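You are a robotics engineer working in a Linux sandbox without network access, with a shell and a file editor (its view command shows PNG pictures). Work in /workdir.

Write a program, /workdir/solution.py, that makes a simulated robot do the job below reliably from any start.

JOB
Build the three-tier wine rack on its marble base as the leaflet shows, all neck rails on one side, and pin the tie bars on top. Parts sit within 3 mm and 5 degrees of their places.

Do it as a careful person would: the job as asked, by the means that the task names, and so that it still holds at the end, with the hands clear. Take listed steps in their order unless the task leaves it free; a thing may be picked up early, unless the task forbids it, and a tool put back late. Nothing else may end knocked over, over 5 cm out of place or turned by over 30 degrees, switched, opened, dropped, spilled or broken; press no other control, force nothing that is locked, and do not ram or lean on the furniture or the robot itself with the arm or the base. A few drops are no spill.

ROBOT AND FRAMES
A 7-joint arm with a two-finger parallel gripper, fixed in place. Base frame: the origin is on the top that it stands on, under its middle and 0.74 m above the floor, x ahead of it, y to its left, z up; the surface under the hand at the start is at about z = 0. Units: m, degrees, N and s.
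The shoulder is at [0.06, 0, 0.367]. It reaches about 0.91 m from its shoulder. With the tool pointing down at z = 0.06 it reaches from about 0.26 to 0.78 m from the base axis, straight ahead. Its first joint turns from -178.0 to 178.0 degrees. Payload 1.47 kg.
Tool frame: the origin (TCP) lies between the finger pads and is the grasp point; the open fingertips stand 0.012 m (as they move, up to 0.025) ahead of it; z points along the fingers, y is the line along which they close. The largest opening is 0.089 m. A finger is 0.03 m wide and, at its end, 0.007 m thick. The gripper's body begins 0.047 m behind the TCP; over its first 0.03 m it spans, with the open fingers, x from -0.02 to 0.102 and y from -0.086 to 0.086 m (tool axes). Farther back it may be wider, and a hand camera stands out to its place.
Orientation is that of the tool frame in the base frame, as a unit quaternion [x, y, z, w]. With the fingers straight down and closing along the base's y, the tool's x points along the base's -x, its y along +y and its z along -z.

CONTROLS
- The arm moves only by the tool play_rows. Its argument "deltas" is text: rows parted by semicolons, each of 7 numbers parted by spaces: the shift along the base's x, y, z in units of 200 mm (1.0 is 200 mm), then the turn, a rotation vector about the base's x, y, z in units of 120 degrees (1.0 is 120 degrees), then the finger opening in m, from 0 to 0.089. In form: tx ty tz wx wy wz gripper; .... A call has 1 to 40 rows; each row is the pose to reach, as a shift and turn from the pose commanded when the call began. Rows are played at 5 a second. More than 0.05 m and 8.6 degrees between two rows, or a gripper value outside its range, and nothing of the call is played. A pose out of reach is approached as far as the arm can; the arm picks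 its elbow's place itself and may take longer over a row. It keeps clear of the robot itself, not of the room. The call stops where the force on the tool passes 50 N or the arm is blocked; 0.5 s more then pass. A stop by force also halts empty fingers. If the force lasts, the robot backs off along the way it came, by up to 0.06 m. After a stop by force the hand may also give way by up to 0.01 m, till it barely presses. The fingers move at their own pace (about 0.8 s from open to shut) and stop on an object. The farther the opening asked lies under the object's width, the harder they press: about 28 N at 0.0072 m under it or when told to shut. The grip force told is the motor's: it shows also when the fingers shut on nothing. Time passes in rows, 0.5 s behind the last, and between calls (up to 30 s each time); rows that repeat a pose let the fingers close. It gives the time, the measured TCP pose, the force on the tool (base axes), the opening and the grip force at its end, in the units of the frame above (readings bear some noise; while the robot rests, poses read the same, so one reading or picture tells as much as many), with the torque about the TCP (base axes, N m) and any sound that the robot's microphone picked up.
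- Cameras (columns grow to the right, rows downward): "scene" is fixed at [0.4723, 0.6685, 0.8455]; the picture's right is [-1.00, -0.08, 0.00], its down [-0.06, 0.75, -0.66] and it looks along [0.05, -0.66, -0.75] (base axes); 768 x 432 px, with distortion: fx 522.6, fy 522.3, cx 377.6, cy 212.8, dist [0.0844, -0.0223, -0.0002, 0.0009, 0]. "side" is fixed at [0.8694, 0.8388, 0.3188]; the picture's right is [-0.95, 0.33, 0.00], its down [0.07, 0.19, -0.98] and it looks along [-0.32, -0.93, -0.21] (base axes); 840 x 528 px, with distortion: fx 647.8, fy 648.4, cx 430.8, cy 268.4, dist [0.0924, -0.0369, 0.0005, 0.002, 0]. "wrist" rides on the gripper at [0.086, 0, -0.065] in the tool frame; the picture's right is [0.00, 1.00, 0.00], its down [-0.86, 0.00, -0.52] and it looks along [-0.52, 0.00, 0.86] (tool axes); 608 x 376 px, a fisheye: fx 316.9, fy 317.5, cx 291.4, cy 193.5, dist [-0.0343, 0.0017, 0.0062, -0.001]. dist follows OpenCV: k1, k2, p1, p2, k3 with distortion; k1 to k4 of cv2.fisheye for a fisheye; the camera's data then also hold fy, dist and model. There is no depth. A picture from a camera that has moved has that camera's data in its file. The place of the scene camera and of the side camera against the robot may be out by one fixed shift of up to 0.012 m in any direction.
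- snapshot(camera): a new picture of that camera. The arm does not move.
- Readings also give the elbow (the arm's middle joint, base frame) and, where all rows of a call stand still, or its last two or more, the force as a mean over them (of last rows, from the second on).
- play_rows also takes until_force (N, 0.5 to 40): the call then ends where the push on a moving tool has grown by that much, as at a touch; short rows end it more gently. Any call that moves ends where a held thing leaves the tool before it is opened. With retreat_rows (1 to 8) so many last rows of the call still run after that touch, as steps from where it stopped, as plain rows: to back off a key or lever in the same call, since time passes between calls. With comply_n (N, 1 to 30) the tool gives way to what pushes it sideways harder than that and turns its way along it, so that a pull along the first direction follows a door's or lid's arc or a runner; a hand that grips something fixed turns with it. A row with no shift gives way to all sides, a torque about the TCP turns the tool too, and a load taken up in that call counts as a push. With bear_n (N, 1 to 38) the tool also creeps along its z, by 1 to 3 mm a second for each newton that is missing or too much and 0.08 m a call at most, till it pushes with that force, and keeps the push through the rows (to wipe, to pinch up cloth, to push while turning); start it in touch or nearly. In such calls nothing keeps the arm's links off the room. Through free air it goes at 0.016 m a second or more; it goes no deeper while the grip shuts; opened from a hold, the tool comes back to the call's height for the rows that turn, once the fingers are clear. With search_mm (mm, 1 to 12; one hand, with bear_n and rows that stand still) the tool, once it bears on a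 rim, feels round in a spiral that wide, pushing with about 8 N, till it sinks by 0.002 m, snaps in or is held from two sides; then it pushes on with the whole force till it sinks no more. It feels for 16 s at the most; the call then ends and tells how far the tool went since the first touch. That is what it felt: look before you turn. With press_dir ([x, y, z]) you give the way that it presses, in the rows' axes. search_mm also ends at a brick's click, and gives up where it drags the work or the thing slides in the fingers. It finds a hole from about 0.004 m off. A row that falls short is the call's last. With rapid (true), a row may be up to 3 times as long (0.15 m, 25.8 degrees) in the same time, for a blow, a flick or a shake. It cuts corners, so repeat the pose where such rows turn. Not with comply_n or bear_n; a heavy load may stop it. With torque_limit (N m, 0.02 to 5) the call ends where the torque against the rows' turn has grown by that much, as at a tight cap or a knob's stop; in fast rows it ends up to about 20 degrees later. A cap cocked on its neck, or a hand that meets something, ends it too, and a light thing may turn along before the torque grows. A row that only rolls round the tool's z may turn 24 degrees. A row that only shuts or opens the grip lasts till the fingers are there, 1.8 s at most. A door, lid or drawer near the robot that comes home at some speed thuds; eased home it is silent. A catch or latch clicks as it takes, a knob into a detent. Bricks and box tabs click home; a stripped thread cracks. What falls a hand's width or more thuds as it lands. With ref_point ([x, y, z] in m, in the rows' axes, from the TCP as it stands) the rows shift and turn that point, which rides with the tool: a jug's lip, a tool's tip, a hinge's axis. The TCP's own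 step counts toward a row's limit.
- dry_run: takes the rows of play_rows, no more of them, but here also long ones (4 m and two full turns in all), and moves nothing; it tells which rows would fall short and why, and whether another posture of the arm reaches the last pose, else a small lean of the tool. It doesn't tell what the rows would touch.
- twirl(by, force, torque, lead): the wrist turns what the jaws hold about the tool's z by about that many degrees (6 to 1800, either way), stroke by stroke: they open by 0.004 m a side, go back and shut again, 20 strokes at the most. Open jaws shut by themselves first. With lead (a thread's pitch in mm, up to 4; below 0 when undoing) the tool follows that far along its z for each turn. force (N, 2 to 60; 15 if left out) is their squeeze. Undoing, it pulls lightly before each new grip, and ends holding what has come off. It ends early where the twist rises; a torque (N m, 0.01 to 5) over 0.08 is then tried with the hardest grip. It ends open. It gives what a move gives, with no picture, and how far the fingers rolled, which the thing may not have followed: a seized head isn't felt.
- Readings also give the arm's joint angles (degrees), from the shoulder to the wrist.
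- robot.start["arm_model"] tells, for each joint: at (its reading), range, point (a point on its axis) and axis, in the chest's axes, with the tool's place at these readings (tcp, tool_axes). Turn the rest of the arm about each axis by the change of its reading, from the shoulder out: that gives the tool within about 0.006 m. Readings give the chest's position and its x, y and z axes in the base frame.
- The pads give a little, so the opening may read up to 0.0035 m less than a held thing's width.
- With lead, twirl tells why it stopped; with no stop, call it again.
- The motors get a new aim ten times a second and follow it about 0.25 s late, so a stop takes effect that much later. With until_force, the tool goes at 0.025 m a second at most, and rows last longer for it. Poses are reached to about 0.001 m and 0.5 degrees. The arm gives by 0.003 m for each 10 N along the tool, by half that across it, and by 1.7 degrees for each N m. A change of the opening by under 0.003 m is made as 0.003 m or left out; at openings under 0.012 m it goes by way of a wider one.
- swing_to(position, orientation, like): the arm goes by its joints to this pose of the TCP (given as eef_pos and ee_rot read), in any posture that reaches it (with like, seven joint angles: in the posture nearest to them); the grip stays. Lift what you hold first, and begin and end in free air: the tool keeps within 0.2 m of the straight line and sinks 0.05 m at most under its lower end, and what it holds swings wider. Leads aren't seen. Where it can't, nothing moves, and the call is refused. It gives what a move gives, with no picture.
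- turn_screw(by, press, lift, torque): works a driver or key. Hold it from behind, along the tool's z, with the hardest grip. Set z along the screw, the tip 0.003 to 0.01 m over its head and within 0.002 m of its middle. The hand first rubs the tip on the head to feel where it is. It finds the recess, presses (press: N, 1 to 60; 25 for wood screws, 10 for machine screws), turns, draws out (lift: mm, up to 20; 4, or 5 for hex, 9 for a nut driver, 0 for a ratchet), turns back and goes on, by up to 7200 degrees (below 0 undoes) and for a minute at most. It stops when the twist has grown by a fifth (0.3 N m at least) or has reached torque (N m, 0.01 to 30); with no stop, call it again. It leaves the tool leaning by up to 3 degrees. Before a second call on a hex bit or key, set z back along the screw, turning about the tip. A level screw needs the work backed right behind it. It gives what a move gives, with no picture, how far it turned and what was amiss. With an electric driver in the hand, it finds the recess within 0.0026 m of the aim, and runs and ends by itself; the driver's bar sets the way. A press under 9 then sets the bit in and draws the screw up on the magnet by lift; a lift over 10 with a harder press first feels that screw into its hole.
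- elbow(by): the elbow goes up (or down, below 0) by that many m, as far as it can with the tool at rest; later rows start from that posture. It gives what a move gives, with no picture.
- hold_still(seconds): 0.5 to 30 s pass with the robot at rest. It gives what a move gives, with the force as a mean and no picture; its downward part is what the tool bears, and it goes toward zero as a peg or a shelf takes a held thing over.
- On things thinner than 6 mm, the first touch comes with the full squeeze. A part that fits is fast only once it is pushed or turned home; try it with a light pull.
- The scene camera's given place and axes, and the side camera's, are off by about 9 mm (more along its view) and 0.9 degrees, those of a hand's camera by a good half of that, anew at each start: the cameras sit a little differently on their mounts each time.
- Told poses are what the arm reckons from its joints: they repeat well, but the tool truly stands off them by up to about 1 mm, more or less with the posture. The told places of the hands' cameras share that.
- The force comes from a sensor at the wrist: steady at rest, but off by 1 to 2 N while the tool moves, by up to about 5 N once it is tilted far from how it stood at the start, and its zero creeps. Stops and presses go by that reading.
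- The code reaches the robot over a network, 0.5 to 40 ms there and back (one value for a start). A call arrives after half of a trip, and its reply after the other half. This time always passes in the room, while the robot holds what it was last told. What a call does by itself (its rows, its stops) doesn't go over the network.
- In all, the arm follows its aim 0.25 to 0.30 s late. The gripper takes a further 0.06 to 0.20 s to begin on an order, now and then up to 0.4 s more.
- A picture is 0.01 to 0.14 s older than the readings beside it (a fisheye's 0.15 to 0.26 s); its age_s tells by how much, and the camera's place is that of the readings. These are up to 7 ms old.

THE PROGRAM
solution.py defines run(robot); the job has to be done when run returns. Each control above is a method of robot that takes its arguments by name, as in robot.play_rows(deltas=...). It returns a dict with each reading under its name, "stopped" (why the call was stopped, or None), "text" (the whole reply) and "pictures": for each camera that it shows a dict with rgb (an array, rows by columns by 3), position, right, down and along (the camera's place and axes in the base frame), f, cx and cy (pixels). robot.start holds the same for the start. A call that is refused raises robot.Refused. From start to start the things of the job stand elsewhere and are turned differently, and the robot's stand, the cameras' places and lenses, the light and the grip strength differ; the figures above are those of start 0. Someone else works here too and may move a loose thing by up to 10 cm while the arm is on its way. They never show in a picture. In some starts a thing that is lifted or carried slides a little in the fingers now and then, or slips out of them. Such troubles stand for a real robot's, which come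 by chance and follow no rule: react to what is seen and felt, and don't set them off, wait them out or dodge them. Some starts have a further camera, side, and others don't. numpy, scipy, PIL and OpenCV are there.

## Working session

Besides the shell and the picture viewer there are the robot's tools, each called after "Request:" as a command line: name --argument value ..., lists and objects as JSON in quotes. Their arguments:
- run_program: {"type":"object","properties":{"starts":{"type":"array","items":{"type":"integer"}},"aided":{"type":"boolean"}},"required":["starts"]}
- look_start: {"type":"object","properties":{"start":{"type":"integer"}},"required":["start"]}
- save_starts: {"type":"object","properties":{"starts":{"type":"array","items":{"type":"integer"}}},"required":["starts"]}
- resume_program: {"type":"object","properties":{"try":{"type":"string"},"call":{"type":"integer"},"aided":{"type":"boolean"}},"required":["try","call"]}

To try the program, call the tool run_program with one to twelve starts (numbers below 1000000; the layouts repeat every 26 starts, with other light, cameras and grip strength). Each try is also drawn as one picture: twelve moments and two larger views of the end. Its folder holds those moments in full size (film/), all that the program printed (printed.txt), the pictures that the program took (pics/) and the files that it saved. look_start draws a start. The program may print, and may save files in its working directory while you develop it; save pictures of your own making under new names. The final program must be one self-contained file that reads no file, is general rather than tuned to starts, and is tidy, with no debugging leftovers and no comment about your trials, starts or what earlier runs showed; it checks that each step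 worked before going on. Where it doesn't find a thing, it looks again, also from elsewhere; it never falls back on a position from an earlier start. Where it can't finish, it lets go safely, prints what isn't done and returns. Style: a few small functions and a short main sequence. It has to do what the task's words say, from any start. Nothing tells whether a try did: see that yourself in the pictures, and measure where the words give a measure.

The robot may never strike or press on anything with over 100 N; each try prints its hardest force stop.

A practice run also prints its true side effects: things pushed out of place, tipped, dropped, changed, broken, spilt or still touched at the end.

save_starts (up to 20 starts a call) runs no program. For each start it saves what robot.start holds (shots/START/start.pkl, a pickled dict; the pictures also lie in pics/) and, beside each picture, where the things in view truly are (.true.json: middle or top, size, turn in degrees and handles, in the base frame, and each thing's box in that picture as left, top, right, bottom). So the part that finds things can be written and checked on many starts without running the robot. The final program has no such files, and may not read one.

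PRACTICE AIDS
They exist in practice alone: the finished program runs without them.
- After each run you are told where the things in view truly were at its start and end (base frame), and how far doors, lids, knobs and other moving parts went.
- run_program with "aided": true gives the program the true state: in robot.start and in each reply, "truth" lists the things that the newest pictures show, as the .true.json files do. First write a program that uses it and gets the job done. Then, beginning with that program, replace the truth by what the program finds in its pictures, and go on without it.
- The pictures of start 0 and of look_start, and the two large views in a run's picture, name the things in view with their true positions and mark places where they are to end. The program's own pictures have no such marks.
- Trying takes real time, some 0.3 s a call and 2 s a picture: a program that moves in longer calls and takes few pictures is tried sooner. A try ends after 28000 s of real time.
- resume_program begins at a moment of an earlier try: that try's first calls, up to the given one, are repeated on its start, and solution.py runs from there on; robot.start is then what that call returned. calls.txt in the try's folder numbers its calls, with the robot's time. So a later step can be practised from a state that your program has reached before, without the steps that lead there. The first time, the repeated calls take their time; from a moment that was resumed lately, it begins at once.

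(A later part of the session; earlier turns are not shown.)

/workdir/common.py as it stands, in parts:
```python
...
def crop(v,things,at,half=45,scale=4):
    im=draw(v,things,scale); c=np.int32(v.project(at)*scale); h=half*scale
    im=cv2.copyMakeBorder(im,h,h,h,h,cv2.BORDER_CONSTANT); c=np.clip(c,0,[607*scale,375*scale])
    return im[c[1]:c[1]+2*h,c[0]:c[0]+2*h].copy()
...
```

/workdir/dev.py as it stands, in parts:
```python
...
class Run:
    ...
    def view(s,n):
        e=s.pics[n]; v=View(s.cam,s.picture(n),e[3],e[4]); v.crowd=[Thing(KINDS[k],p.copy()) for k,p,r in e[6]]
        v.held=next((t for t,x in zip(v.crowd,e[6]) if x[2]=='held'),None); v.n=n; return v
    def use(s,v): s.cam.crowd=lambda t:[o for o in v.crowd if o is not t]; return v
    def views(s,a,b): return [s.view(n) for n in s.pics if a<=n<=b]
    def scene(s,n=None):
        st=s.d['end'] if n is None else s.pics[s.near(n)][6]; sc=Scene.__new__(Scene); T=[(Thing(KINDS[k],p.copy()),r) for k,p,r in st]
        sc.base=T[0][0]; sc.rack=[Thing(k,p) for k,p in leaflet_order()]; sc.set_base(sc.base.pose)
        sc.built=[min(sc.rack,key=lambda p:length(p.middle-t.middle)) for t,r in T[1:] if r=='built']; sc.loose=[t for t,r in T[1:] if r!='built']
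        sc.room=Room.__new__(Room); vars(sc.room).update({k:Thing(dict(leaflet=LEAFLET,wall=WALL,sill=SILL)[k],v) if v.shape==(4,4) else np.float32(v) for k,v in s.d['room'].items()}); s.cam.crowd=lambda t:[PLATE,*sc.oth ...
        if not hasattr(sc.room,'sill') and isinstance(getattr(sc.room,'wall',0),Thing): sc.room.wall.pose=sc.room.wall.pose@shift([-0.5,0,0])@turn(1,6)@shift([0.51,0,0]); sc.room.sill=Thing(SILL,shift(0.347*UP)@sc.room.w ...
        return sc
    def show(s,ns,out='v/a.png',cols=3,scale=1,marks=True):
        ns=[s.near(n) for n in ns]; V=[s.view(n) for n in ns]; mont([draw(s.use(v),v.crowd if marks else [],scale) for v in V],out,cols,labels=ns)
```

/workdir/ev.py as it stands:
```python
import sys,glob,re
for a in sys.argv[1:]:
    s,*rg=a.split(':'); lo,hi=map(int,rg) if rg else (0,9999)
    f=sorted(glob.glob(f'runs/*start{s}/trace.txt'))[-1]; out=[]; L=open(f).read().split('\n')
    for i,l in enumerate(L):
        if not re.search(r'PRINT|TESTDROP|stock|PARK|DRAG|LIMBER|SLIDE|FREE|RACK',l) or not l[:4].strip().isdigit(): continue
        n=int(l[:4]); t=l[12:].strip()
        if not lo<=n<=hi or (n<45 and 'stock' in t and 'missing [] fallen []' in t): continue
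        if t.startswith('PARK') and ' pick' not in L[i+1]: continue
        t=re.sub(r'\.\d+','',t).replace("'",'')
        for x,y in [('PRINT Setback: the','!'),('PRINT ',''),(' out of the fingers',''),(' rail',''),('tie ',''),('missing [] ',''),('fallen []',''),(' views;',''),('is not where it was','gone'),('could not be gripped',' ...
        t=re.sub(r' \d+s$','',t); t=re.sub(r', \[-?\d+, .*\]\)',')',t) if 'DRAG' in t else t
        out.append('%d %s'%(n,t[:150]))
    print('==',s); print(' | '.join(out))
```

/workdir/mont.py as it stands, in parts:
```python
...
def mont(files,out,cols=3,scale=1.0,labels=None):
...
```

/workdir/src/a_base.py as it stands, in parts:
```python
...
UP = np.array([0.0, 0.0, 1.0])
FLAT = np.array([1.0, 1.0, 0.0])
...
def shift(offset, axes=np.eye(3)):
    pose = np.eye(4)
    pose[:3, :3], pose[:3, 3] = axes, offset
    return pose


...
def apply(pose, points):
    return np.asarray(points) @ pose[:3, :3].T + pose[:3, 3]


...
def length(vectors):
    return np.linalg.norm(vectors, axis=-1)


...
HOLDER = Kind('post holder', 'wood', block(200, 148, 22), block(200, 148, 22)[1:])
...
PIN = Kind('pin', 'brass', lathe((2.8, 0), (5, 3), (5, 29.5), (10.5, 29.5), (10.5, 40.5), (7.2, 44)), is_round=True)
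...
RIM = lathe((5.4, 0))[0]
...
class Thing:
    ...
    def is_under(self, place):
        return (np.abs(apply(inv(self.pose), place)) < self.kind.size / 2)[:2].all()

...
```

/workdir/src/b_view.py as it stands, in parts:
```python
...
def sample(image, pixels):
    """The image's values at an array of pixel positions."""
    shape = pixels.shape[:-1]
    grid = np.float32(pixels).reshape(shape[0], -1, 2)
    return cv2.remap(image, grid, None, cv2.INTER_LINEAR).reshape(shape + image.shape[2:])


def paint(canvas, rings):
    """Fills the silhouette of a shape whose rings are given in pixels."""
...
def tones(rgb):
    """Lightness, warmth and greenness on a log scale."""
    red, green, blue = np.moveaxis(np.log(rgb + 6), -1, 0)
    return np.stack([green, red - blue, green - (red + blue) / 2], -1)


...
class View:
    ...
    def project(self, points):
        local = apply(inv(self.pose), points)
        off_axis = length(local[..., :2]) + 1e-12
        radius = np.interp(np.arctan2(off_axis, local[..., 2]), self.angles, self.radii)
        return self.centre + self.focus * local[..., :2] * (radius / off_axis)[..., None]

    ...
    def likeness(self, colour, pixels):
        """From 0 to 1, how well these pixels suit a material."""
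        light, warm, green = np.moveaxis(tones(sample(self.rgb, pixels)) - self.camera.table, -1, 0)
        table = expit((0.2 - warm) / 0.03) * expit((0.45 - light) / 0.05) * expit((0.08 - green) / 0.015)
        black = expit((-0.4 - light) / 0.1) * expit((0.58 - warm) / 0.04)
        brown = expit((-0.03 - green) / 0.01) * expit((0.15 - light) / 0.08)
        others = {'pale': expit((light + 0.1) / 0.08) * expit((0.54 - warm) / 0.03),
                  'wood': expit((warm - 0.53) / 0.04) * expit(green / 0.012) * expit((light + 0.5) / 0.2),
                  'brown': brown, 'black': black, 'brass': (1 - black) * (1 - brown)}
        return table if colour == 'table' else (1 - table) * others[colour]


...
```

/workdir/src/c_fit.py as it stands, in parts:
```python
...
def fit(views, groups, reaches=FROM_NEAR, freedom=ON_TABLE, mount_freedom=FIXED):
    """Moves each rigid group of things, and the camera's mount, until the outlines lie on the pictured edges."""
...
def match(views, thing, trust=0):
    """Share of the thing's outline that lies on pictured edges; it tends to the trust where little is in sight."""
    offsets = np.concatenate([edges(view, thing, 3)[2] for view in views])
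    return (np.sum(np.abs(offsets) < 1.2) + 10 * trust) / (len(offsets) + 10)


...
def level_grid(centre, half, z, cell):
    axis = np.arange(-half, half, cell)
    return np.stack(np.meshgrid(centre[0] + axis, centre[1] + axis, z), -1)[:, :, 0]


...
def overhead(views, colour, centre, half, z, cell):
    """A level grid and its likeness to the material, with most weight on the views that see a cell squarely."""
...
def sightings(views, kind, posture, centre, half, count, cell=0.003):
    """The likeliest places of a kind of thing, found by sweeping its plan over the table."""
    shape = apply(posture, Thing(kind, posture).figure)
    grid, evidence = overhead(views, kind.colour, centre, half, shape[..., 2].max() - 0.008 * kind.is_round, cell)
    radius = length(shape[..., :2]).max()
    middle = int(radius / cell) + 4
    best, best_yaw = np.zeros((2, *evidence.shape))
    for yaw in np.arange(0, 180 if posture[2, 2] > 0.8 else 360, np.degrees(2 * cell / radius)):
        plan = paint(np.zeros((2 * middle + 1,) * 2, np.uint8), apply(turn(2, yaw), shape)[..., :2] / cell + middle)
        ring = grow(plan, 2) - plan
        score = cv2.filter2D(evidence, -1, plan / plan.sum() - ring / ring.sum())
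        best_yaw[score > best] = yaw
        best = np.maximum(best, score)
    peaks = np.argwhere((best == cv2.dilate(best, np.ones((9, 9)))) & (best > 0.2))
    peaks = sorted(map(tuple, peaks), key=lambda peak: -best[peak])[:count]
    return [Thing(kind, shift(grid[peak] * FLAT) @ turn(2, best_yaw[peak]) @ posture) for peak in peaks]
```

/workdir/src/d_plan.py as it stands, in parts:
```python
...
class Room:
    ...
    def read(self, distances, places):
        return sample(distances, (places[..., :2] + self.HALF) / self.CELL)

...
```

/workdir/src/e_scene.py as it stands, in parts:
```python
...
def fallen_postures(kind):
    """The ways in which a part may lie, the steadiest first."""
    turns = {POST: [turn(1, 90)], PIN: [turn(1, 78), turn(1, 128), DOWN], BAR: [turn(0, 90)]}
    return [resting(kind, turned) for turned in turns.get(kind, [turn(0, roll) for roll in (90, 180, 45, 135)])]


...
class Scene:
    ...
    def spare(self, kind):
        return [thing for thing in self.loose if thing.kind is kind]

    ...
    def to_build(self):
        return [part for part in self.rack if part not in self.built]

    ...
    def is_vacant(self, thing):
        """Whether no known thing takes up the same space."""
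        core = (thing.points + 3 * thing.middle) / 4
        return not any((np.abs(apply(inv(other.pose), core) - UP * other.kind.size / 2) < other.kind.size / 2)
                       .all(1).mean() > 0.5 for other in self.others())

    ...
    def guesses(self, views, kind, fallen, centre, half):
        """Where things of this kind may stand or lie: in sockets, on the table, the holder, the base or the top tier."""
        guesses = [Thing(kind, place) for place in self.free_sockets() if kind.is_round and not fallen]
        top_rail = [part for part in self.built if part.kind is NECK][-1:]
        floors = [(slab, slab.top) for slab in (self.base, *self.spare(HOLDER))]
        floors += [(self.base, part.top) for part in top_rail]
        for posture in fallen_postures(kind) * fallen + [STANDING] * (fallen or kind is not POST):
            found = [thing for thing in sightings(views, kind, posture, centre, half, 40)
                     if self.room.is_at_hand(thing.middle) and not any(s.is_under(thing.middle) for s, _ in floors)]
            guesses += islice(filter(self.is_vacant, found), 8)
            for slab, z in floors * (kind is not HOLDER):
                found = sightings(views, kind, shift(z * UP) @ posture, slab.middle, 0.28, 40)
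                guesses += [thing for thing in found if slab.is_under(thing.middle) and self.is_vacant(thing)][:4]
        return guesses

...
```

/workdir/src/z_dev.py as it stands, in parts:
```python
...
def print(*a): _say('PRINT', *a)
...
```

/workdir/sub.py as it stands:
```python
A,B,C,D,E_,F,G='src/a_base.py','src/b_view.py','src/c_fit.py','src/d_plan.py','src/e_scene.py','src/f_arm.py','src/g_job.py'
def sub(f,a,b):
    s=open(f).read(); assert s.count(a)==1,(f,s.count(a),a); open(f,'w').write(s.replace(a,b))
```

```bash
cd /workdir; cat > t42.py <<'E'
from dev import *
import re
# replay find_hole on all logged hole looks of run 027
for s in range(298,310):
    r=Run(s); L=open(r.dir+'/trace.txt').read().split('\n'); out=[]
    for l in L:
        if '   hole' in l:
            n=int(l[:4]); v=r.use(r.view(n)); r.cam.mount=r.pics[n][5]; sc=r.scene(n)
            part=sc.to_build()[0]
            if part.kind is not PIN: 
                part=min([p for p in sc.rack if p.kind is PIN],key=lambda p:length((p.middle-v.held.middle)[:2]))
            place=part.middle*FLAT+0.278*UP
            grid = level_grid(place, 0.02, place[2], 0.00025)
            light, radii = tones(sample(v.rgb, v.project(grid)))[..., 0], length(grid - place)[48:113, 48:113]
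            scores = cv2.matchTemplate(light, np.float32(radii > 0.0054), cv2.TM_CCOEFF_NORMED, mask=np.uint8(radii < 0.0078))
            _, score, _, (column, row) = cv2.minMaxLoc(np.nan_to_num(scores, posinf=0))
            hole = grid[32 + row, 32 + column]
            out.append('%d:%.2f/%.2f'%(n,score,v.likeness('brown', v.project(hole + 1.4 * RIM)).mean()))
    print(s,' '.join(out))
E
python3 t42.py; python3 ev.py 298 302 308 304
```

```text
298 430:0.93/0.92 436:0.93/0.94 442:0.93/0.92 448:0.93/0.89 454:0.93/0.93 460:0.93/0.91 510:0.93/0.90 516:0.93/0.91 522:0.92/0.92 528:0.93/0.90 534:0.93/0.92 540:0.93/0.96 592:0.93/0.92 598:0.92/0.86 604:0.93/0.89 610:0.92/0.90 629:0.94/0.91 649:0.89/0.95 672:0.65/0.91 742:0.89/0.91 764:0.91/0.98
299 441:0.92/0.94 462:0.90/0.91 482:0.89/0.95 507:0.85/0.94
300 331:0.92/0.94 470:0.93/0.93 490:0.88/0.88 515:0.91/0.91
301 
302 408:0.89/0.96 580:0.90/0.87 609:0.88/0.89 628:0.90/0.95 654:0.45/0.37 724:0.92/0.96 749:0.90/0.94
303 433:0.90/0.93 452:0.90/0.95 472:0.87/0.96 499:0.80/0.96
304 307:0.94/0.97 329:0.92/0.96 348:0.94/0.92 371:0.60/0.85 471:0.95/0.92 477:0.94/0.92 483:0.94/0.94 489:0.94/0.90 495:0.94/0.95 501:0.94/0.92 907:0.93/0.94 932:0.93/0.96
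305 462:0.94/0.92 484:0.91/0.87 503:0.94/0.96 527:0.76/0.95
306 474:0.88/0.97 498:0.91/0.92 520:0.86/0.94 542:0.90/0.95
307 363:0.94/0.90 386:0.94/0.86 407:0.93/0.84 432:0.92/0.92
308 417:0.93/0.92 470:0.91/0.91 545:0.93/0.92 569:0.56/0.93 638:0.89/0.91 700:0.91/0.80 708:0.90/0.81
309 530:0.92/0.96 553:0.77/0.12 572:0.91/0.92 768:0.94/0.94 1157:0.93/0.96
== 298
63 PARK belly (776 -225 20) | 80 PARK bar (179 -130 7) | 320 ! pin slipped. | 327 stock 3 [(pin, (409 -261 8))] | 327 PARK pin (409 -261 8) | 337 DROP pin b (141 219 196) | 339 ! pin slipped. | 346 stock 3 [(pin, (460 175 8))] | 346 PARK pin (460 175 8) | 354 !re is no clear way. | 354 FREE HAND | 359 SLIDE (1 0 1) 0 deg | 417 stock 3  | 463 ! pin does not go home. | 463 FREE HAND | 496 stock 3  | 543 ! pin does not go home. | 543 FREE HAND | 578 stock 3  | 666 DROP skew (13 1 0) | 672 ! hole of the bar is not over that of the. | 672 FREE HAND | 686 RACK 19 -> [0, 1, 2, 3, 4, 5, 6, 7, 8, 9, 10, 11, 12, 13, 14, 16, 17] | 686 stock 3  | 686 PARK pin (561 -57 270) | 781 The wine rack is built and pinned.
== 302
69 PARK belly (761 -373 20) | 83 PARK belly (749 -426 20) | 93 SLIDE (-2 0 4) 1 deg | 226 DROP post b (173 32 221) | 228 ! post slipped. | 235 stock 3 [(post, (255 -193 11))] | 235 PARK post (255 -193 11) | 257 ! pin gone. | 266 stock 3 [(pin, (270 -152 9))] | 266 PARK pin (270 -152 9) | 371 DROP bar b (94 -191 285) | 373 ! bar slipped. | 380 stock 3  | 424 ! pin slipped. | 431 stock 3 [(pin, (535 -375 8))] | 431 DRAG pin (535 -375 8) ((-15 -58 0)) | 448 stock 3  | 448 DRAG pin (592 -243 42) None | 448 take down 17 | 448 PARK pin (558 -318 270) | 462 DRAG pin (592 -243 42) None | 462 take down 16 | 462 PARK bar (361 -242 271) | 477 DRAG pin (592 -243 42) None | 477 take down 15 | 477 PARK bar (564 -263 271) |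 492 PARK pin (592 -243 42) | 496 ! pin gone. | 506 stock 3 [(pin, (524 -418 8))] | 506 PARK pin (524 -418 8) | 517 SLIDE (-2 0 2) 0 deg | 522 PARK pin (159 -469 8) | 647 DROP skew (19 -2 -0) | 654 ! hole of the bar is not over that of the. | 654 FREE HAND | 673 RACK 19 -> [0, 1, 2, 3, 4, 5, 6, 7, 8, 9, 10, 11, 12, 13, 14, 16, 17] | 673 stock 3  | 673 PARK pin (356 -297 270) | 764 The wine rack is built and pinned.
== 308
72 PARK neck (852 142 20) | 80 DROP neck b (-44 -207 95) | 82 ! neck slipped. | 91 stock 3 [(neck, (701 133 34))] | 91 PARK neck (701 133 34) | 106 PARK neck (589 -235 118) | 122 PARK belly (879 65 20) | 133 DROP belly b (-104 -334 98) | 135 ! belly slipped. | 144 stock 3 [(belly, (783 76 11))] | 144 PARK belly (783 76 11) | 156 ! belly slipped. | 167 stock 3  | 366 SLIDE (-0 0 5) 0 deg | 433 ! pin slipped. | 440 stock 3 [(pin, (506 3 8))] | 440 PARK pin (506 3 8) | 489 ! pin slipped. | 500 stock 3 [(pin, (231 -254 8))] | 500 PARK pin (231 -254 8) | 516 PARK pin (578 -110 8) | 563 DROP skew (-0 14 0) | 569 ! hole of the bar is not over that of the. | 569 FREE HAND | 585 RACK 19 -> [0, 1, 2, 3, 4, 5, 6, 7, 8, 9, 10, 11, 12, 13, 14, 16, 17] | 585 stock 3  | 585 PARK pin (408 270 270) | 657 ! pin slipped. | 666 stock 3 [(pin, (469 7 7))] | 666 PARK pin (469 7 7) | 710 ! pin slipped. | 721 RACK 19 -> [0, 1, 2, 3, 4, 5, 6, 7, 8, 9, 10, 11, 12, 13, 14, 15, 16, 17, 18, 19] | 721 stock 3  | 727 The wine rack is built and pinned.
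== 304
365 DROP skew (1 -13 -0) | 371 ! hole of the bar is not over that of the. | 371 FREE HAND | 385 RACK 19 -> [0, 1, 2, 3, 4, 5, 6, 7, 8, 9, 10, 11, 12, 13, 14, 16, 17] | 385 stock 3  | 385 PARK pin (387 -362 270) | 435 DROP pin b (214 125 226) | 437 ! pin slipped. | 446 stock 3 missing [pin]  | 460 stock 10 missing [pin]  | 504 ! pin does not go home. | 504 FREE HAND | 559 stock 3 missing [pin]  | 576 stock 10 missing [pin]  | 576 !re is no pin that can be taken. | 585 stock 3 missing [pin]  | 602 stock 10 missing [pin]  | 602 DRAG pin (393 -577 42) None | 602 take down 18 | 602 PARK pin (518 -553 270) | 615 SLIDE (1 0 4) 0 deg | 620 DRAG pin (393 -577 42) None | 620 take down 17 | 620 PARK pin (409 -565 270) | 623 ! pin gone. | 631 RACK 16 -> [0, 1, 2, 3, 4, 5, 6, 7, 8, 9, 10, 11, 12, 13, 15] | 631 stock 2 missing [pin] [(pin, (413 -264 8))] | 647 stock 9 missing [pin] [(pin, (413 -263 8))] | 647 DRAG pin (413 -263 8) ((42 42 0)) | 661 stock 3 missing [pin] [(pin, (424 -242 9))] | 677 stock 10 missing [pin] [(pin, (424 -242 9)), (pin, (159 -183 23))] | 677 PARK pin (424 -242 9) | 685 DROP pin b (261 -53 83) | 687 ! pin slipped. | 697 RACK 15 -> [0, 1, 2, 3, 4, 5, 6, 7, 8, 9, 10, 11, 12, 13] | 697 stock 3 missing [bar, pin] [(pin, (159 -183 23)), (pin, (502 -309 18))] | 712 RACK 14 -> [0, 1, 2, 3, 4, 5, 6, 7, 8, 9, 10, 11, 12, 13, 15] | 712 stock 10 missing [pin] [(pin, (159 -183 23)), (pin, (502 -309 18))] | 712 DRAG pin (159 -183 23) ((15 -58 0)) | 728 stock 3 missing [pin] [(pin, (503 -308 18))] | 744 stock 10 missing [pin] [(pin, (503 -308 18))] | 744 DRAG pin (503 -308 18) None | 744 take down 15 | 744 PARK bar (442 -356 271) | 758 DRAG pin (503 -308 18) ((-52 30 0)) | 774 stock 3 missing [pin] [(pin, (436 -307 8))] | 790 stock 10 missing [pin] [(pin, (436 -307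 8))] | 790 DRAG pin (436 -307 8) ((0 60 0)) | 804 stock 3 missing [pin] [(pin, (425 -259 11))] | 820 stock 10 missing [pin] [(pin, (425 -259 11))] | 820 PARK pin (425 -259 11) | 835 PARK pin (60 -480 8) | 940 !re is no pin that can be taken. | 951 stock 3 missing [pin]  | 967 stock 10 missing [pin]  | 971 ! pin gone. | 978 stock 3 missing [pin] [(pin, (211 -424 22))] | 995 stock 10 missing [pin] [(pin, (211 -424 22))] | 995 DRAG pin (211 -424 22) ((-30 -52 0)) | 1011 stock 3 missing [pin] [(pin, (175 -460 22))] | 1029 stock 10 missing [pin] [(pin, (175 -460 22))] | 1029 DRAG pin (175 -460 22) ((-58 -15 0)) | 1045 stock 3 missing [pin] [(pin, (122 -465 22))] | 1061 stock 10 missing [pin] [(pin, (122 -465 22))] | 1061 DRAG pin (122 -465 22) ((-58 -15 0)) | 1079 stock 3 missing [pin] [(pin, (68 -474 22))] | 1097 stock 10 missing [pin] [(pin, (68 -474 22))] | 1097 DRAG pin (68 -474 22) ((-60 0 0)) | 1117 stock 3 missing [pin] [(pin, (16 -463 22))] | 1137 stock 10 missing [pin] [(pin, (17 -463 22))] | 1137 DRAG pin (17 -463 22) ((58 -15 0)) | 1151 stock 3 missing [pin] [(pin, (68 -465 22))] | 1167 stock 10 missing [pin] [(pin, (68 -465 22))] | 1167 DRAG pin (68 -465 22) ((-58 -15 0)) | 1184 stock 3 missing [pin] [(pin, (69 -465 22))] | 1200 stock 10 missing [pin] [(pin, (68 -465 22))] | 1200 !re is no pin that can be taken. | 1211 stock 3 missing [pin] [(pin, (68 -465 22))] | 1227 stock 10 missing [pin] [(pin, (68 -465 22))] | 1227 DRAG pin (68 -465 22) ((-58 -15 0)) | 1245 stock 3 missing [pin] [(pin, (16 -478 22))] | 1261 stock 10 missing [pin] [(pin, (16 -478 22))] | 1261 DRAG pin (16 -478 22) None | 1261 !re is no pin that can be taken. | 1270 stock 3 missing [pin] [(pin, (16 -478 22))] | 1287 stock 10 missing [pin] [(pin, (16 -478 22))] | 1287 DRAG pin (16 -478 22) ((60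 0 0)) | 1309 stock 3 missing [pin]  | 1337 stock 10 missing [pin] [(pin, (65 -462 22))] | 1337 DRAG pin (65 -462 22) ((-58 -15 0)) | 1359 stock 3 missing [pin] [(pin, (13 -467 22))] | 1387 stock 10 missing [pin] [(pin, (13 -467 22))] | 1387 DRAG pin (13 -467 22) ((-60 0 0)) | 1401 CRASH ^^^^^^^^^^^^^^^^^^^^^^^^^^^^^
```

```bash
cd /workdir; awk '$1>=346 && $1<=470' runs/027_start298/trace.txt | cut -c1-190 | head -70; python3 - <<'E'
from dev import *
r=Run(298); r.show([359,427,430,460,510,610],cols=3)
E
```

```text
 346  775.0  stock 3 views; missing [] fallen [('pin', '(460.5 175.9 8.8)')] 8s
 346  775.0  PARK pin (460.5 175.9 8.8)
 346  775.0  pick pin (460.5 175.9 8.8) up 0.21 cost 2.23 pitch 45 tip (-2.1 0.0 27.8) open 0.036 aside [] az 25 r 0.43 z 0.03 tw -56
 350  807.3    fit pin  (-0.2 0.3 -0.2) [ 0. -0. -0.] m 0.72>0.79
 350  807.3    fit pin  (3.7 0.3 2.4) [ 0. -0. -0.] m 0.42>0.79
 350  807.3    fit pin  (-4.0 0.3 -2.6) [ 0.  -0.  -0.1] m 0.35>0.74
 350  807.3    fit pin  (0.1 0.3 0.1) [-0.  0.  0.] m 0.37>0.38
 350  807.3    fit pin  (-1.1 0.3 -0.7) [ 0. -0. -0.] m 0.24>0.32
 350  807.3    fit pin  (0.8 0.4 0.5) [-0.  0.  0.] m 0.31>0.35
 350  807.3    fit pin  (-1.5 0.2 -1.0) [-0.  0.  0.] m 0.16>0.25
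 350  807.3    fit pin  (0.7 0.3 0.5) [ 0. -0. -0.] m 0.23>0.26
 350  807.3    fit pin  (0.1 0.1 0.1) [-0.  0.  0.] m 0.11>0.10
 354  817.1  place
 354  817.1 PRINT Setback: there is no clear way.
 354  817.1  FREE HAND
 354  817.1  place
 354  817.1  place
 359  831.1    fit pin HELD (2.1 0.4 1.6) [-0.   0.1  0. ] m 0.39>0.77
 359  831.1    fit pin HELD (2.1 0.4 1.8) [-0.   0.5 -0. ] m 0.39>0.74
 359  831.1  SLIDE (1.9 0.4 1.8) 0.5 deg
 359  831.1    fit post holder  (-0.3 0.0 0.3) [0. 0. 0.] m 0.96>0.94
 361  835.3    play_rows 6 stopped in row 12: the force o   (118.2 -337.4 69.6) F [0.2, 0.5, 1.7] T [-0.13, 0.09, 0.06] g 0.0203 
 363  836.8    fit pin HELD (-0.2 -0.1 0.6) [ 0.1 -0.  -0.1] m 0.78>0.84
 363  836.8    fit post holder  (0.0 -0.1 -0.0) [ 0. -0.  0.] m 0.96>0.97
 365  841.0    play_rows 6 stopped in row 12: the force o   (118.4 -337.7 70.0) F [0.6, 0.0, 2.1] T [-0.15, 0.15, 0.1] g 0.0203 
 367  842.6    fit pin HELD (-0.1 0.0 0.6) [ 0.1  0.  -0.1] m 0.76>0.83
 367  842.6    fit post holder  (0.2 -0.0 -0.2) [-0.  0. -0.] m 0.97>0.97
 369  846.8    play_rows 6 stopped in row 12: the force o   (120.1 -338.1 70.0) F [0.4, 0.8, 2.2] T [-0.13, 0.13, 0.09] g 0.0203 
 371  848.4    fit pin HELD (-0.4 0.1 0.5) [ 0. -0. -0.] m 0.79>0.86
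 371  848.4    fit post holder  (-0.2 0.0 0.2) [0. 0. 0.] m 0.94>0.92
 373  852.5    play_rows 6 stopped in row 12: the force o   (115.1 -337.9 70.4) F [0.7, -0.1, 1.7] T [-0.15, 0.14, 0.09] g 0.0203 
 375  853.9    fit pin HELD (-0.3 -0.0 0.9) [ 0.  -0.1 -0. ] m 0.78>0.86
 375  853.9    fit post holder  (0.2 -0.1 -0.2) [-0.  0. -0.] m 0.97>0.97
 377  858.4    play_rows 6 stopped in row 14: the force o   (118.0 -335.4 66.7) F [0.4, 0.2, 1.0] T [-0.17, 0.12, 0.05] g 0.0203 
 379  860.0    fit pin HELD (-0.1 -0.2 0.8) [ 0.  -0.  -0.1] m 0.69>0.86
 379  860.0    fit post holder  (0.8 0.3 -0.9) [-0.1  0.  -0.1] m 0.58>0.97
 381  864.0    play_rows 6 stopped in row 12: the force o   (118.2 -340.6 70.3) F [0.5, 0.6, 2.1] T [-0.11, 0.11, 0.08] g 0.0203 
 382  865.4  place
 384  868.8    fit pin HELD (0.4 -0.4 -0.3) [-0.3  0.1  0.1] m 0.54>0.65
 384  868.8    fit post holder  (0.4 1.2 -0.4) [-0.1  0.  -0.1] m 0.63>0.68
 386  873.1    play_rows 6 stopped in row 12: the force o   (202.4 -359.5 69.7) F [-0.3, 0.5, 1.7] T [-0.14, -0.06, 0.03] g 0.0203 
 388  874.6    fit pin HELD (0.4 -0.1 -0.4) [-0.1  0.1  0.1] m 0.64>0.65
 388  874.6    fit post holder  (0.3 1.2 -0.4) [-0. -0. -0.] m 0.62>0.68
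 390  878.9    play_rows 6 stopped in row 12: the force o   (202.3 -360.6 70.0) F [-0.3, 0.6, 2.1] T [-0.13, -0.06, 0.03] g 0.0203 
 392  880.4    fit pin HELD (0.1 -0.5 0.0) [-0.1  0.   0.1] m 0.51>0.65
 392  880.4    fit post holder  (0.4 1.2 -0.4) [-0. -0. -0.] m 0.60>0.74
 394  884.5    play_rows 6 stopped in row 12: the force o   (204.7 -360.0 70.0) F [-0.5, 0.6, 2.1] T [-0.14, -0.07, 0.02] g 0.0203 
 396  886.1    fit pin HELD (0.0 -0.3 -0.1) [ 0.1  0.  -0.1] m 0.61>0.69
 396  886.1    fit post holder  (0.5 0.9 -0.5) [-0.1  0.  -0.1] m 0.57>0.61
 398  890.3    play_rows 6 stopped in row 12: the force o   (200.0 -359.7 69.4) F [-0.3, 0.6, 1.7] T [-0.12, -0.05, 0.04] g 0.0203 
 400  891.9    fit pin HELD (-0.2 -0.5 0.8) [-0.2 -0.1  0.1] m 0.53>0.70
 400  891.9    fit post holder  (0.3 1.3 -0.4) [-0. -0. -0.] m 0.63>0.80
 402  897.9    let go; on base (-300.3 -176.1 28.1) gave (-0.3 -0.1 -1.2)
 417  925.5  stock 3 views; missing [] fallen [] 1s
 417  925.5 INSTALL 16 pin cpu 159
 417  925.5  pick pin (193.7 -342.0 29.0) up 1.00 cost 0.59 pitch 0 tip (-0.0 0.0 32.0) open 0.036 aside [] az -68 r 0.37 z 0.06 tw 5
 420  954.0    fit pin  (-2.1 -1.1 0.0) [0. 0. 0.] m 0.23>0.81
 424  963.7  place
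 428  970.5    fit pin HELD (0.4 -0.4 1.2) [ 0.  -0.1  0. ] m 0.29>0.52
 428  970.5    fit marble base  (1.1 -0.1 0.0) [ 0.   0.  -0.1] m 0.83>0.83
 430  972.0    hole (0.0 0.5 0.0)
 432  976.1    play_rows 6 stopped in row 10: the force o   (359.9 -84.6 337.7) F [-0.5, -0.3, 1.1] T [0.04, -0.01, 0.01] g 0.02 
 434  977.3    fit pin HELD (0.4 -0.2 1.1) [-0.  -0.1  0. ] m 0.26>0.49
 434  977.3    fit marble base  (1.1 -0.2 -0.0) [ 0.   0.  -0.1] m 0.82>0.83
 436  978.8    hole (0.0 0.3 0.0)
 438  982.9    play_rows 6 stopped in row 10: the force o   (360.9 -84.5 337.9) F [-0.2, -0.1, 0.9] T [0.0, 0.0, 0.0] g 0.02 
 440  984.0    fit pin HELD (0.3 -0.3 0.9) [ 0.1 -0.1 -0. ] m 0.28>0.47
 440  984.0    fit marble base  (1.1 -0.4 -0.0) [-0.  0. -0.] m 0.83>0.82
 442  985.6    hole (-2.5 0.3 0.0)
 444  989.9    play_rows 6 stopped in row 11: the force o   (360.4 -85.3 337.7) F [-0.7, 0.2, 1.3] T [-0.02, -0.02, 0.01] g 0.02 
```

View /workdir/v/a.png

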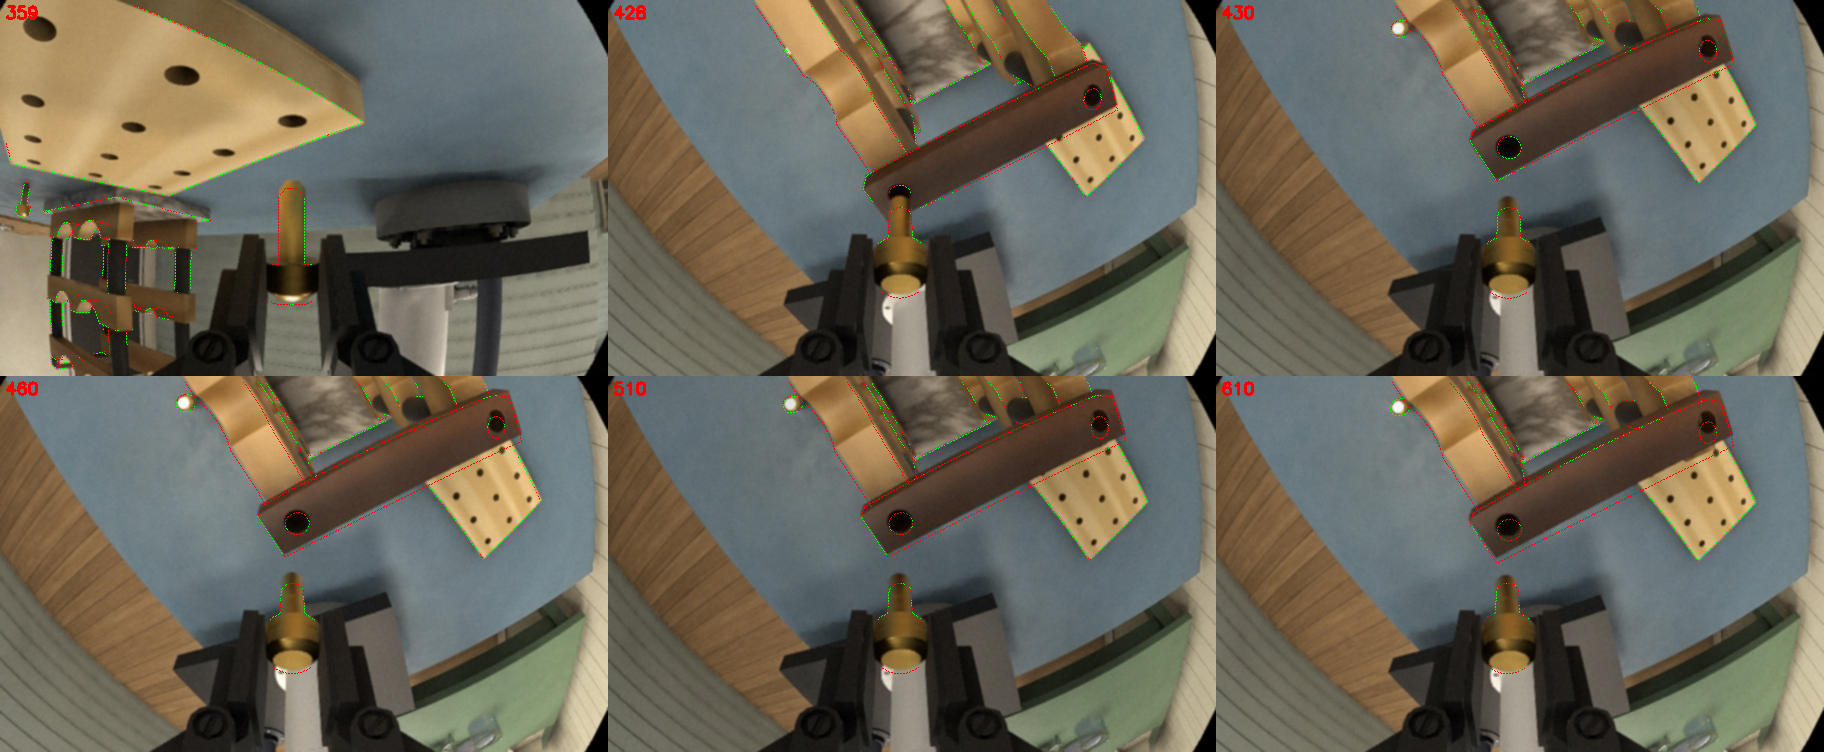

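```bash
cd /workdir; ls runs/027_start304 runs/027_start304/film; python3 - <<'E'
from dev import *
r=Run(304); ns=[n for n in r.pics if 437<=n<=460]; print(ns); sc=r.scene(446); print(apply(sc.base.pose,[0.214,0.125,0]))
r.show(ns[:9],cols=3)
E
```

```text
runs/027_start304:
calls.txt
film
film.png
log.pkl
pics
printed.txt
solution.py
trace.txt

runs/027_start304/film:
00_0s.png
01_75s.png
02_172s.png
03_287s.png
04_458s.png
05_725s.png
06_1147s.png
07_1413s.png
08_1743s.png
09_2165s.png
10_2842s.png
11_3439s.png
[442, 444, 446, 448, 450, 452, 454, 456, 458, 460]
[ 3.05977096e-01 -2.58796000e-01  3.46944695e-18]
```

View /workdir/v/a.png

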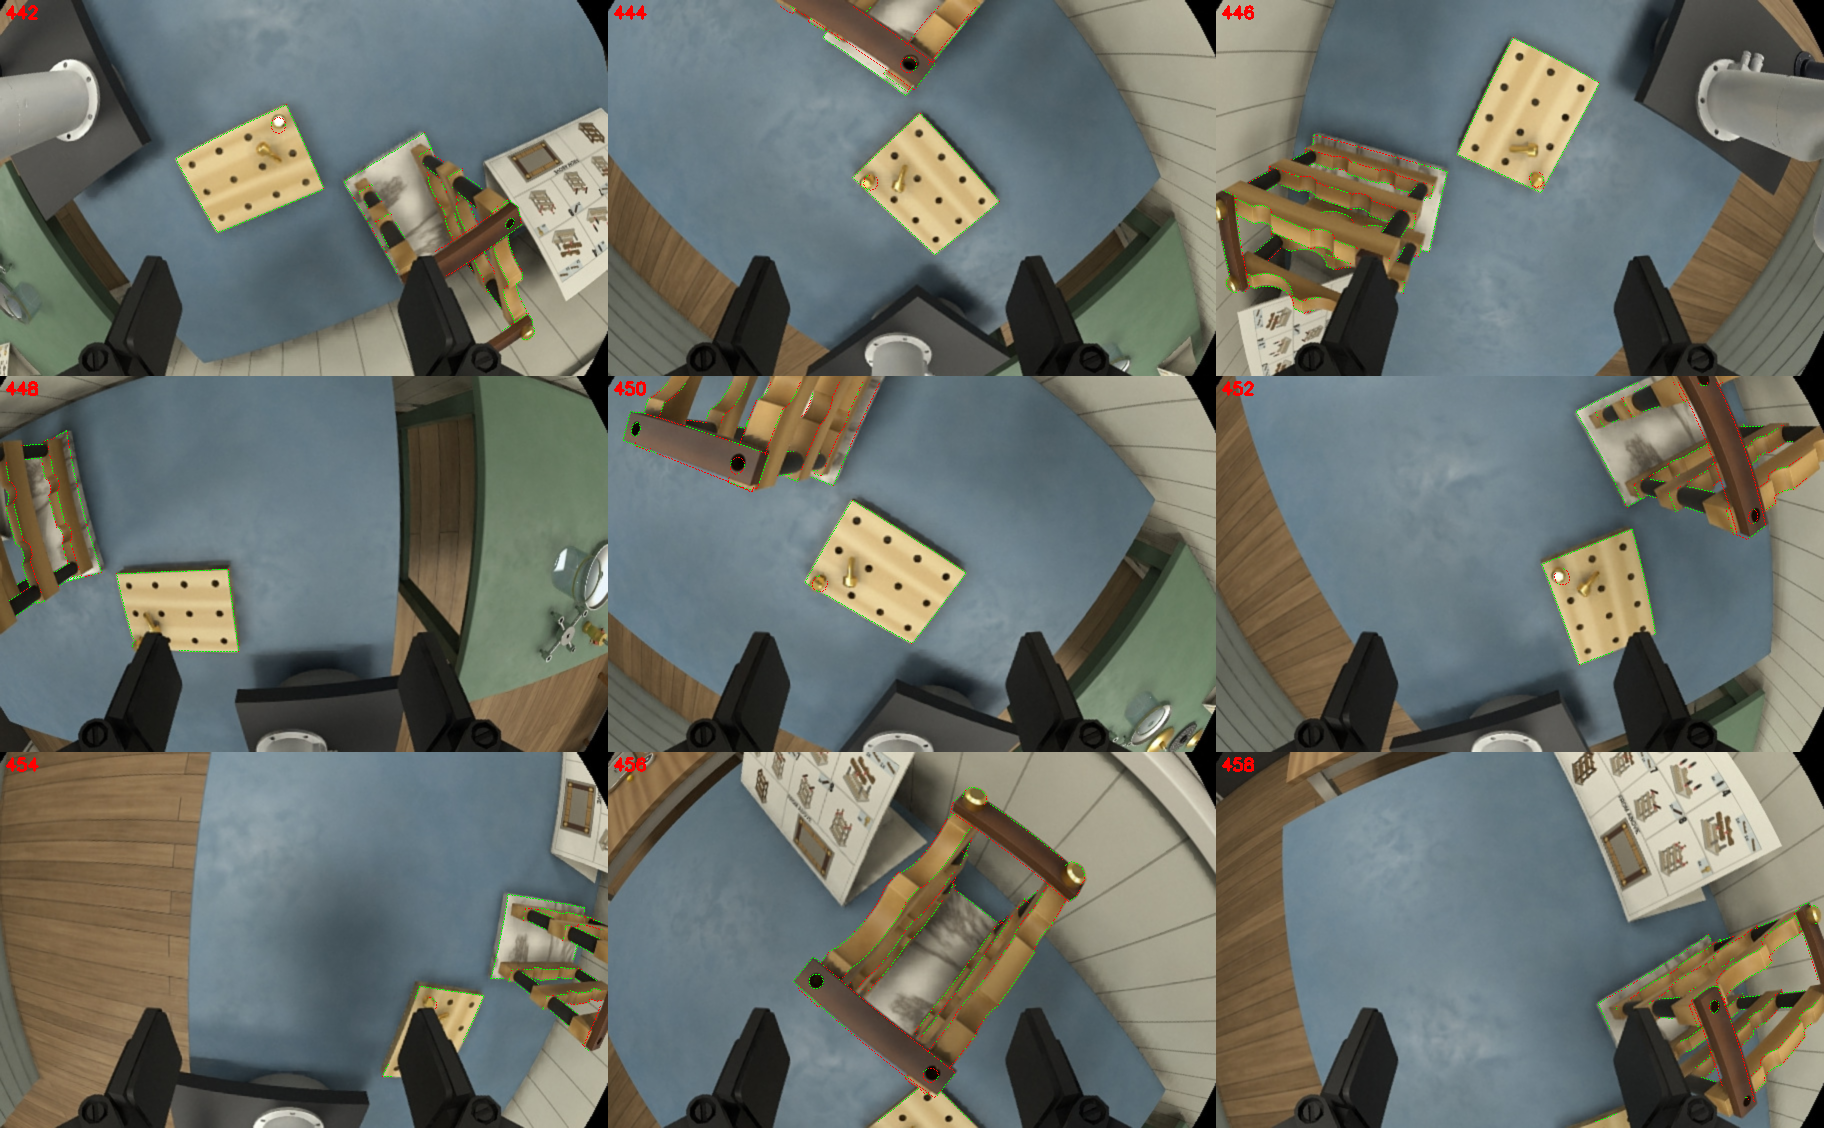

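```bash
cd /workdir; cat > t43.py <<'E'
from dev import *
def px(v,t,er):
    m=paint(np.zeros(v.rgb.shape[:2],np.uint8),v.project(apply(t.pose,t.figure))); m=cv2.erode(m,np.ones((er,er)))*v.sight
    return (tones(v.rgb)-v.camera.table)[m>0]
f=lambda a:' '.join('%5.2f'%x for x in a)
for s in list(range(298,310))+[285,286,287,288]:
    r=Run(s); sc=r.scene(r.first); V=r.views(2,r.first-1)
    P=np.concatenate([px(v,t,3) for v in V for t in sc.spare(PIN) if apply(inv(v.pose),t.middle)[2]>0.1])
    B=np.concatenate([px(v,sc.base,5) for v in V if apply(inv(v.pose),sc.base.points)[:,2].min()>0.1])
    H=np.concatenate([px(v,t,5) for v in V for t in sc.spare(HOLDER) if apply(inv(v.pose),t.points)[:,2].min()>0.1]); H=H[H[:,0]>0]
    print(s,'pin L',f(np.percentile(P[:,0],[20,50,80])),'W',f(np.percentile(P[:,1],[20,50,80])),'| hold L',f(np.percentile(H[:,0],[10,50])),'W',f(np.percentile(H[:,1],[10,50,95])),'| base W',f(np.percentile(B[:,1],[50,95])))
E
python3 t43.py
```

```text
298 pin L -0.33  0.06  0.41 W  0.52  0.78  1.00 | hold L  0.10  0.31 W  0.61  0.68  0.76 | base W  0.35  0.42
299 pin L -0.33  0.06  0.24 W  0.54  0.79  1.00 | hold L  0.08  0.31 W  0.60  0.67  0.78 | base W  0.35  0.42
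300 pin L -0.38 -0.01  0.41 W  0.46  0.69  0.94 | hold L  0.05  0.26 W  0.56  0.64  0.74 | base W  0.32  0.40
301 pin L -0.40 -0.02  0.23 W  0.57  0.78  0.99 | hold L  0.04  0.25 W  0.61  0.67  0.78 | base W  0.35  0.41
302 pin L -0.28  0.01  0.37 W  0.55  0.80  1.02 | hold L  0.10  0.37 W  0.60  0.66  0.77 | base W  0.35  0.42
303 pin L -0.21  0.11  0.36 W  0.52  0.75  0.96 | hold L  0.07  0.29 W  0.56  0.66  0.77 | base W  0.34  0.43
304 pin L -0.41 -0.02  0.40 W  0.59  0.85  1.00 | hold L  0.07  0.28 W  0.60  0.65  0.74 | base W  0.36  0.43
305 pin L -0.33  0.10  0.54 W  0.50  0.74  0.94 | hold L  0.09  0.37 W  0.61  0.67  0.76 | base W  0.38  0.45
306 pin L -0.23  0.13  0.51 W  0.56  0.86  1.05 | hold L  0.11  0.45 W  0.63  0.69  0.79 | base W  0.37  0.45
307 pin L -0.35 -0.03  0.42 W  0.44  0.75  0.96 | hold L  0.10  0.35 W  0.59  0.66  0.77 | base W  0.35  0.43
308 pin L -0.36  0.05  0.55 W  0.55  0.78  1.00 | hold L  0.11  0.32 W  0.63  0.69  0.80 | base W  0.37  0.45
309 pin L -0.20  0.12  0.58 W  0.45  0.76  0.98 | hold L  0.07  0.29 W  0.63  0.70  0.81 | base W  0.37  0.45
285 pin L -0.38 -0.02  0.41 W  0.55  0.80  1.01 | hold L  0.12  0.44 W  0.63  0.69  0.79 | base W  0.35  0.44
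286 pin L -0.26  0.10  0.46 W  0.64  0.90  1.04 | hold L  0.09  0.34 W  0.63  0.68  0.77 | base W  0.37  0.44
287 pin L -0.31  0.07  0.37 W  0.56  0.79  0.99 | hold L  0.14  0.41 W  0.60  0.66  0.76 | base W  0.35  0.43
288 pin L -0.31  0.11  0.52 W  0.39  0.69  0.95 | hold L  0.07  0.33 W  0.59  0.65  0.76 | base W  0.35  0.43
```

```bash
cd /workdir; cat t24.py; cat sub.py; cp -r src src_v6
```

```text
# replay every 3-view stock-taking that followed a setback
from dev import *
import re
np.set_printoptions(suppress=True)
def desc(V,t): return '%s %s up%.2f tilt%d m%.2f'%(t.kind.name[:5],np.round(t.middle*1000).astype(int).tolist(),t.pose[2,2],np.degrees(np.arcsin(abs(t.long_axis[2])*0.9999)),match(V,t))
for a in sys.argv[1:]:
    s,*only=map(int,a.split(':')); r=Run(s)
    L=[(int(l.split()[0]),l) for l in open(r.dir+'/trace.txt') if ' stock 3 views' in l]
    for n,l in L:
        if only and n not in only: continue
        ns=[k for k in r.pics if k<=n][-3:]; V=[r.view(k) for k in ns]
        nxt=[k for k in r.pics if k>n]; after=r.scene(nxt[0]) if nxt else r.scene(); sc=r.scene(ns[0]); known=sc.loose[:]
        c=np.mean([v.tool[:3,3] for v in V],0)*FLAT; t0=time.time(); sc.take_stock(V,c,0.36)
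        old=[t for t in after.loose if all(length(t.middle-o.middle)>0.004 for o in known)]
        print(s,n,'NEW',[desc(V,t) for t in sc.loose if t not in known],'OLD',[(t.kind.name[:5],np.round(t.middle*1000).astype(int).tolist(),round(float(t.pose[2,2]),1)) for t in old],'miss',[k.name for k in NEEDED if sc.missing(k)],'%ds'%(time.time()-t0),flush=True)
A,B,C,D,E_,F,G='src/a_base.py','src/b_view.py','src/c_fit.py','src/d_plan.py','src/e_scene.py','src/f_arm.py','src/g_job.py'
def sub(f,a,b):
    s=open(f).read(); assert s.count(a)==1,(f,s.count(a),a); open(f,'w').write(s.replace(a,b))
```

```bash
cd /workdir; python3 - <<'E'
from sub import *
sub(B,"""'brown': brown, 'black': black, 'brass': (1 - black) * (1 - brown)}""","""'brass': (1 - black) * (1 - brown) * (0.5 + 0.5 * expit((warm - 0.8) / 0.05)),
                  'brown': brown, 'black': black}""")
sub(C,"(best > 0.2))","(best > 0.12))")
sub(E_,"for slab, z in floors * (kind is not HOLDER):","for slab, z in floors * fallen:")
E
cat > t44.py <<'E'
from dev import *
r=Run(304); V=[r.view(k) for k in (442,444,446)]; sc=r.scene(442); h=sc.spare(HOLDER)[0]
for po in fallen_postures(PIN)[:1]:
    F=sightings(V,PIN,shift(h.top*UP)@po,h.middle,0.28,40)
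    for i,t in enumerate(F):
        if h.is_under(t.middle):
            vac=sc.is_vacant(t); fit(V,[[t]]); print(i,np.round(t.middle,3),vac,match(V,t))
            if vac and 'T' not in globals(): T=t
mont([crop(v,[T],T.middle,30,5) for v in V]+[cv2.cvtColor(cv2.resize(np.uint8(255*overhead(V,'brass',h.middle,0.15,0.034,0.003)[1]),(300,300)),cv2.COLOR_GRAY2BGR)],'v/a.png',4)
E
python3 t44.py; python3 t24.py 304:446 302:448 301:105
```

```text
0 [ 0.278 -0.241  0.031] True 0.7096774193548387
1 [ 0.326 -0.205  0.031] True 0.21951219512195122
2 [ 0.313 -0.193  0.031] True 0.34234234234234234
9 [ 0.267 -0.217  0.031] True 0.5547945205479452
10 [ 0.15  -0.319  0.031] True 0.2887323943661972
14 [ 0.16  -0.185  0.031] True 0.37142857142857144
15 [ 0.307 -0.326  0.031] True 0.2214765100671141
19 [ 0.141 -0.237  0.031] True 0.27205882352941174
22 [ 0.239 -0.324  0.031] True 0.20134228187919462
23 [ 0.323 -0.267  0.031] True 0.1870967741935484
24 [ 0.186 -0.321  0.031] True 0.1793103448275862
25 [ 0.264 -0.323  0.031] True 0.174496644295302
26 [ 0.218 -0.323  0.031] True 0.1643835616438356
28 [ 0.197 -0.187  0.031] True 0.2391304347826087
30 [ 0.219 -0.188  0.031] True 0.2937062937062937
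33 [ 0.251 -0.189  0.031] True 0.2097902097902098
304 446 NEW ['pin [278, -240, 29] up0.25 tilt14 m0.79'] OLD [] miss [] 7s
302 448 NEW ['pin [525, -418, 9] up0.21 tilt11 m0.77'] OLD [('pin', [593, -243, 42], 1.0), ('pin', [559, -319, 270], 1.0)] miss [] 9s
301 105 NEW ['post [362, -317, 68] up1.00 tilt89 m0.85'] OLD [] miss [] 4s
```

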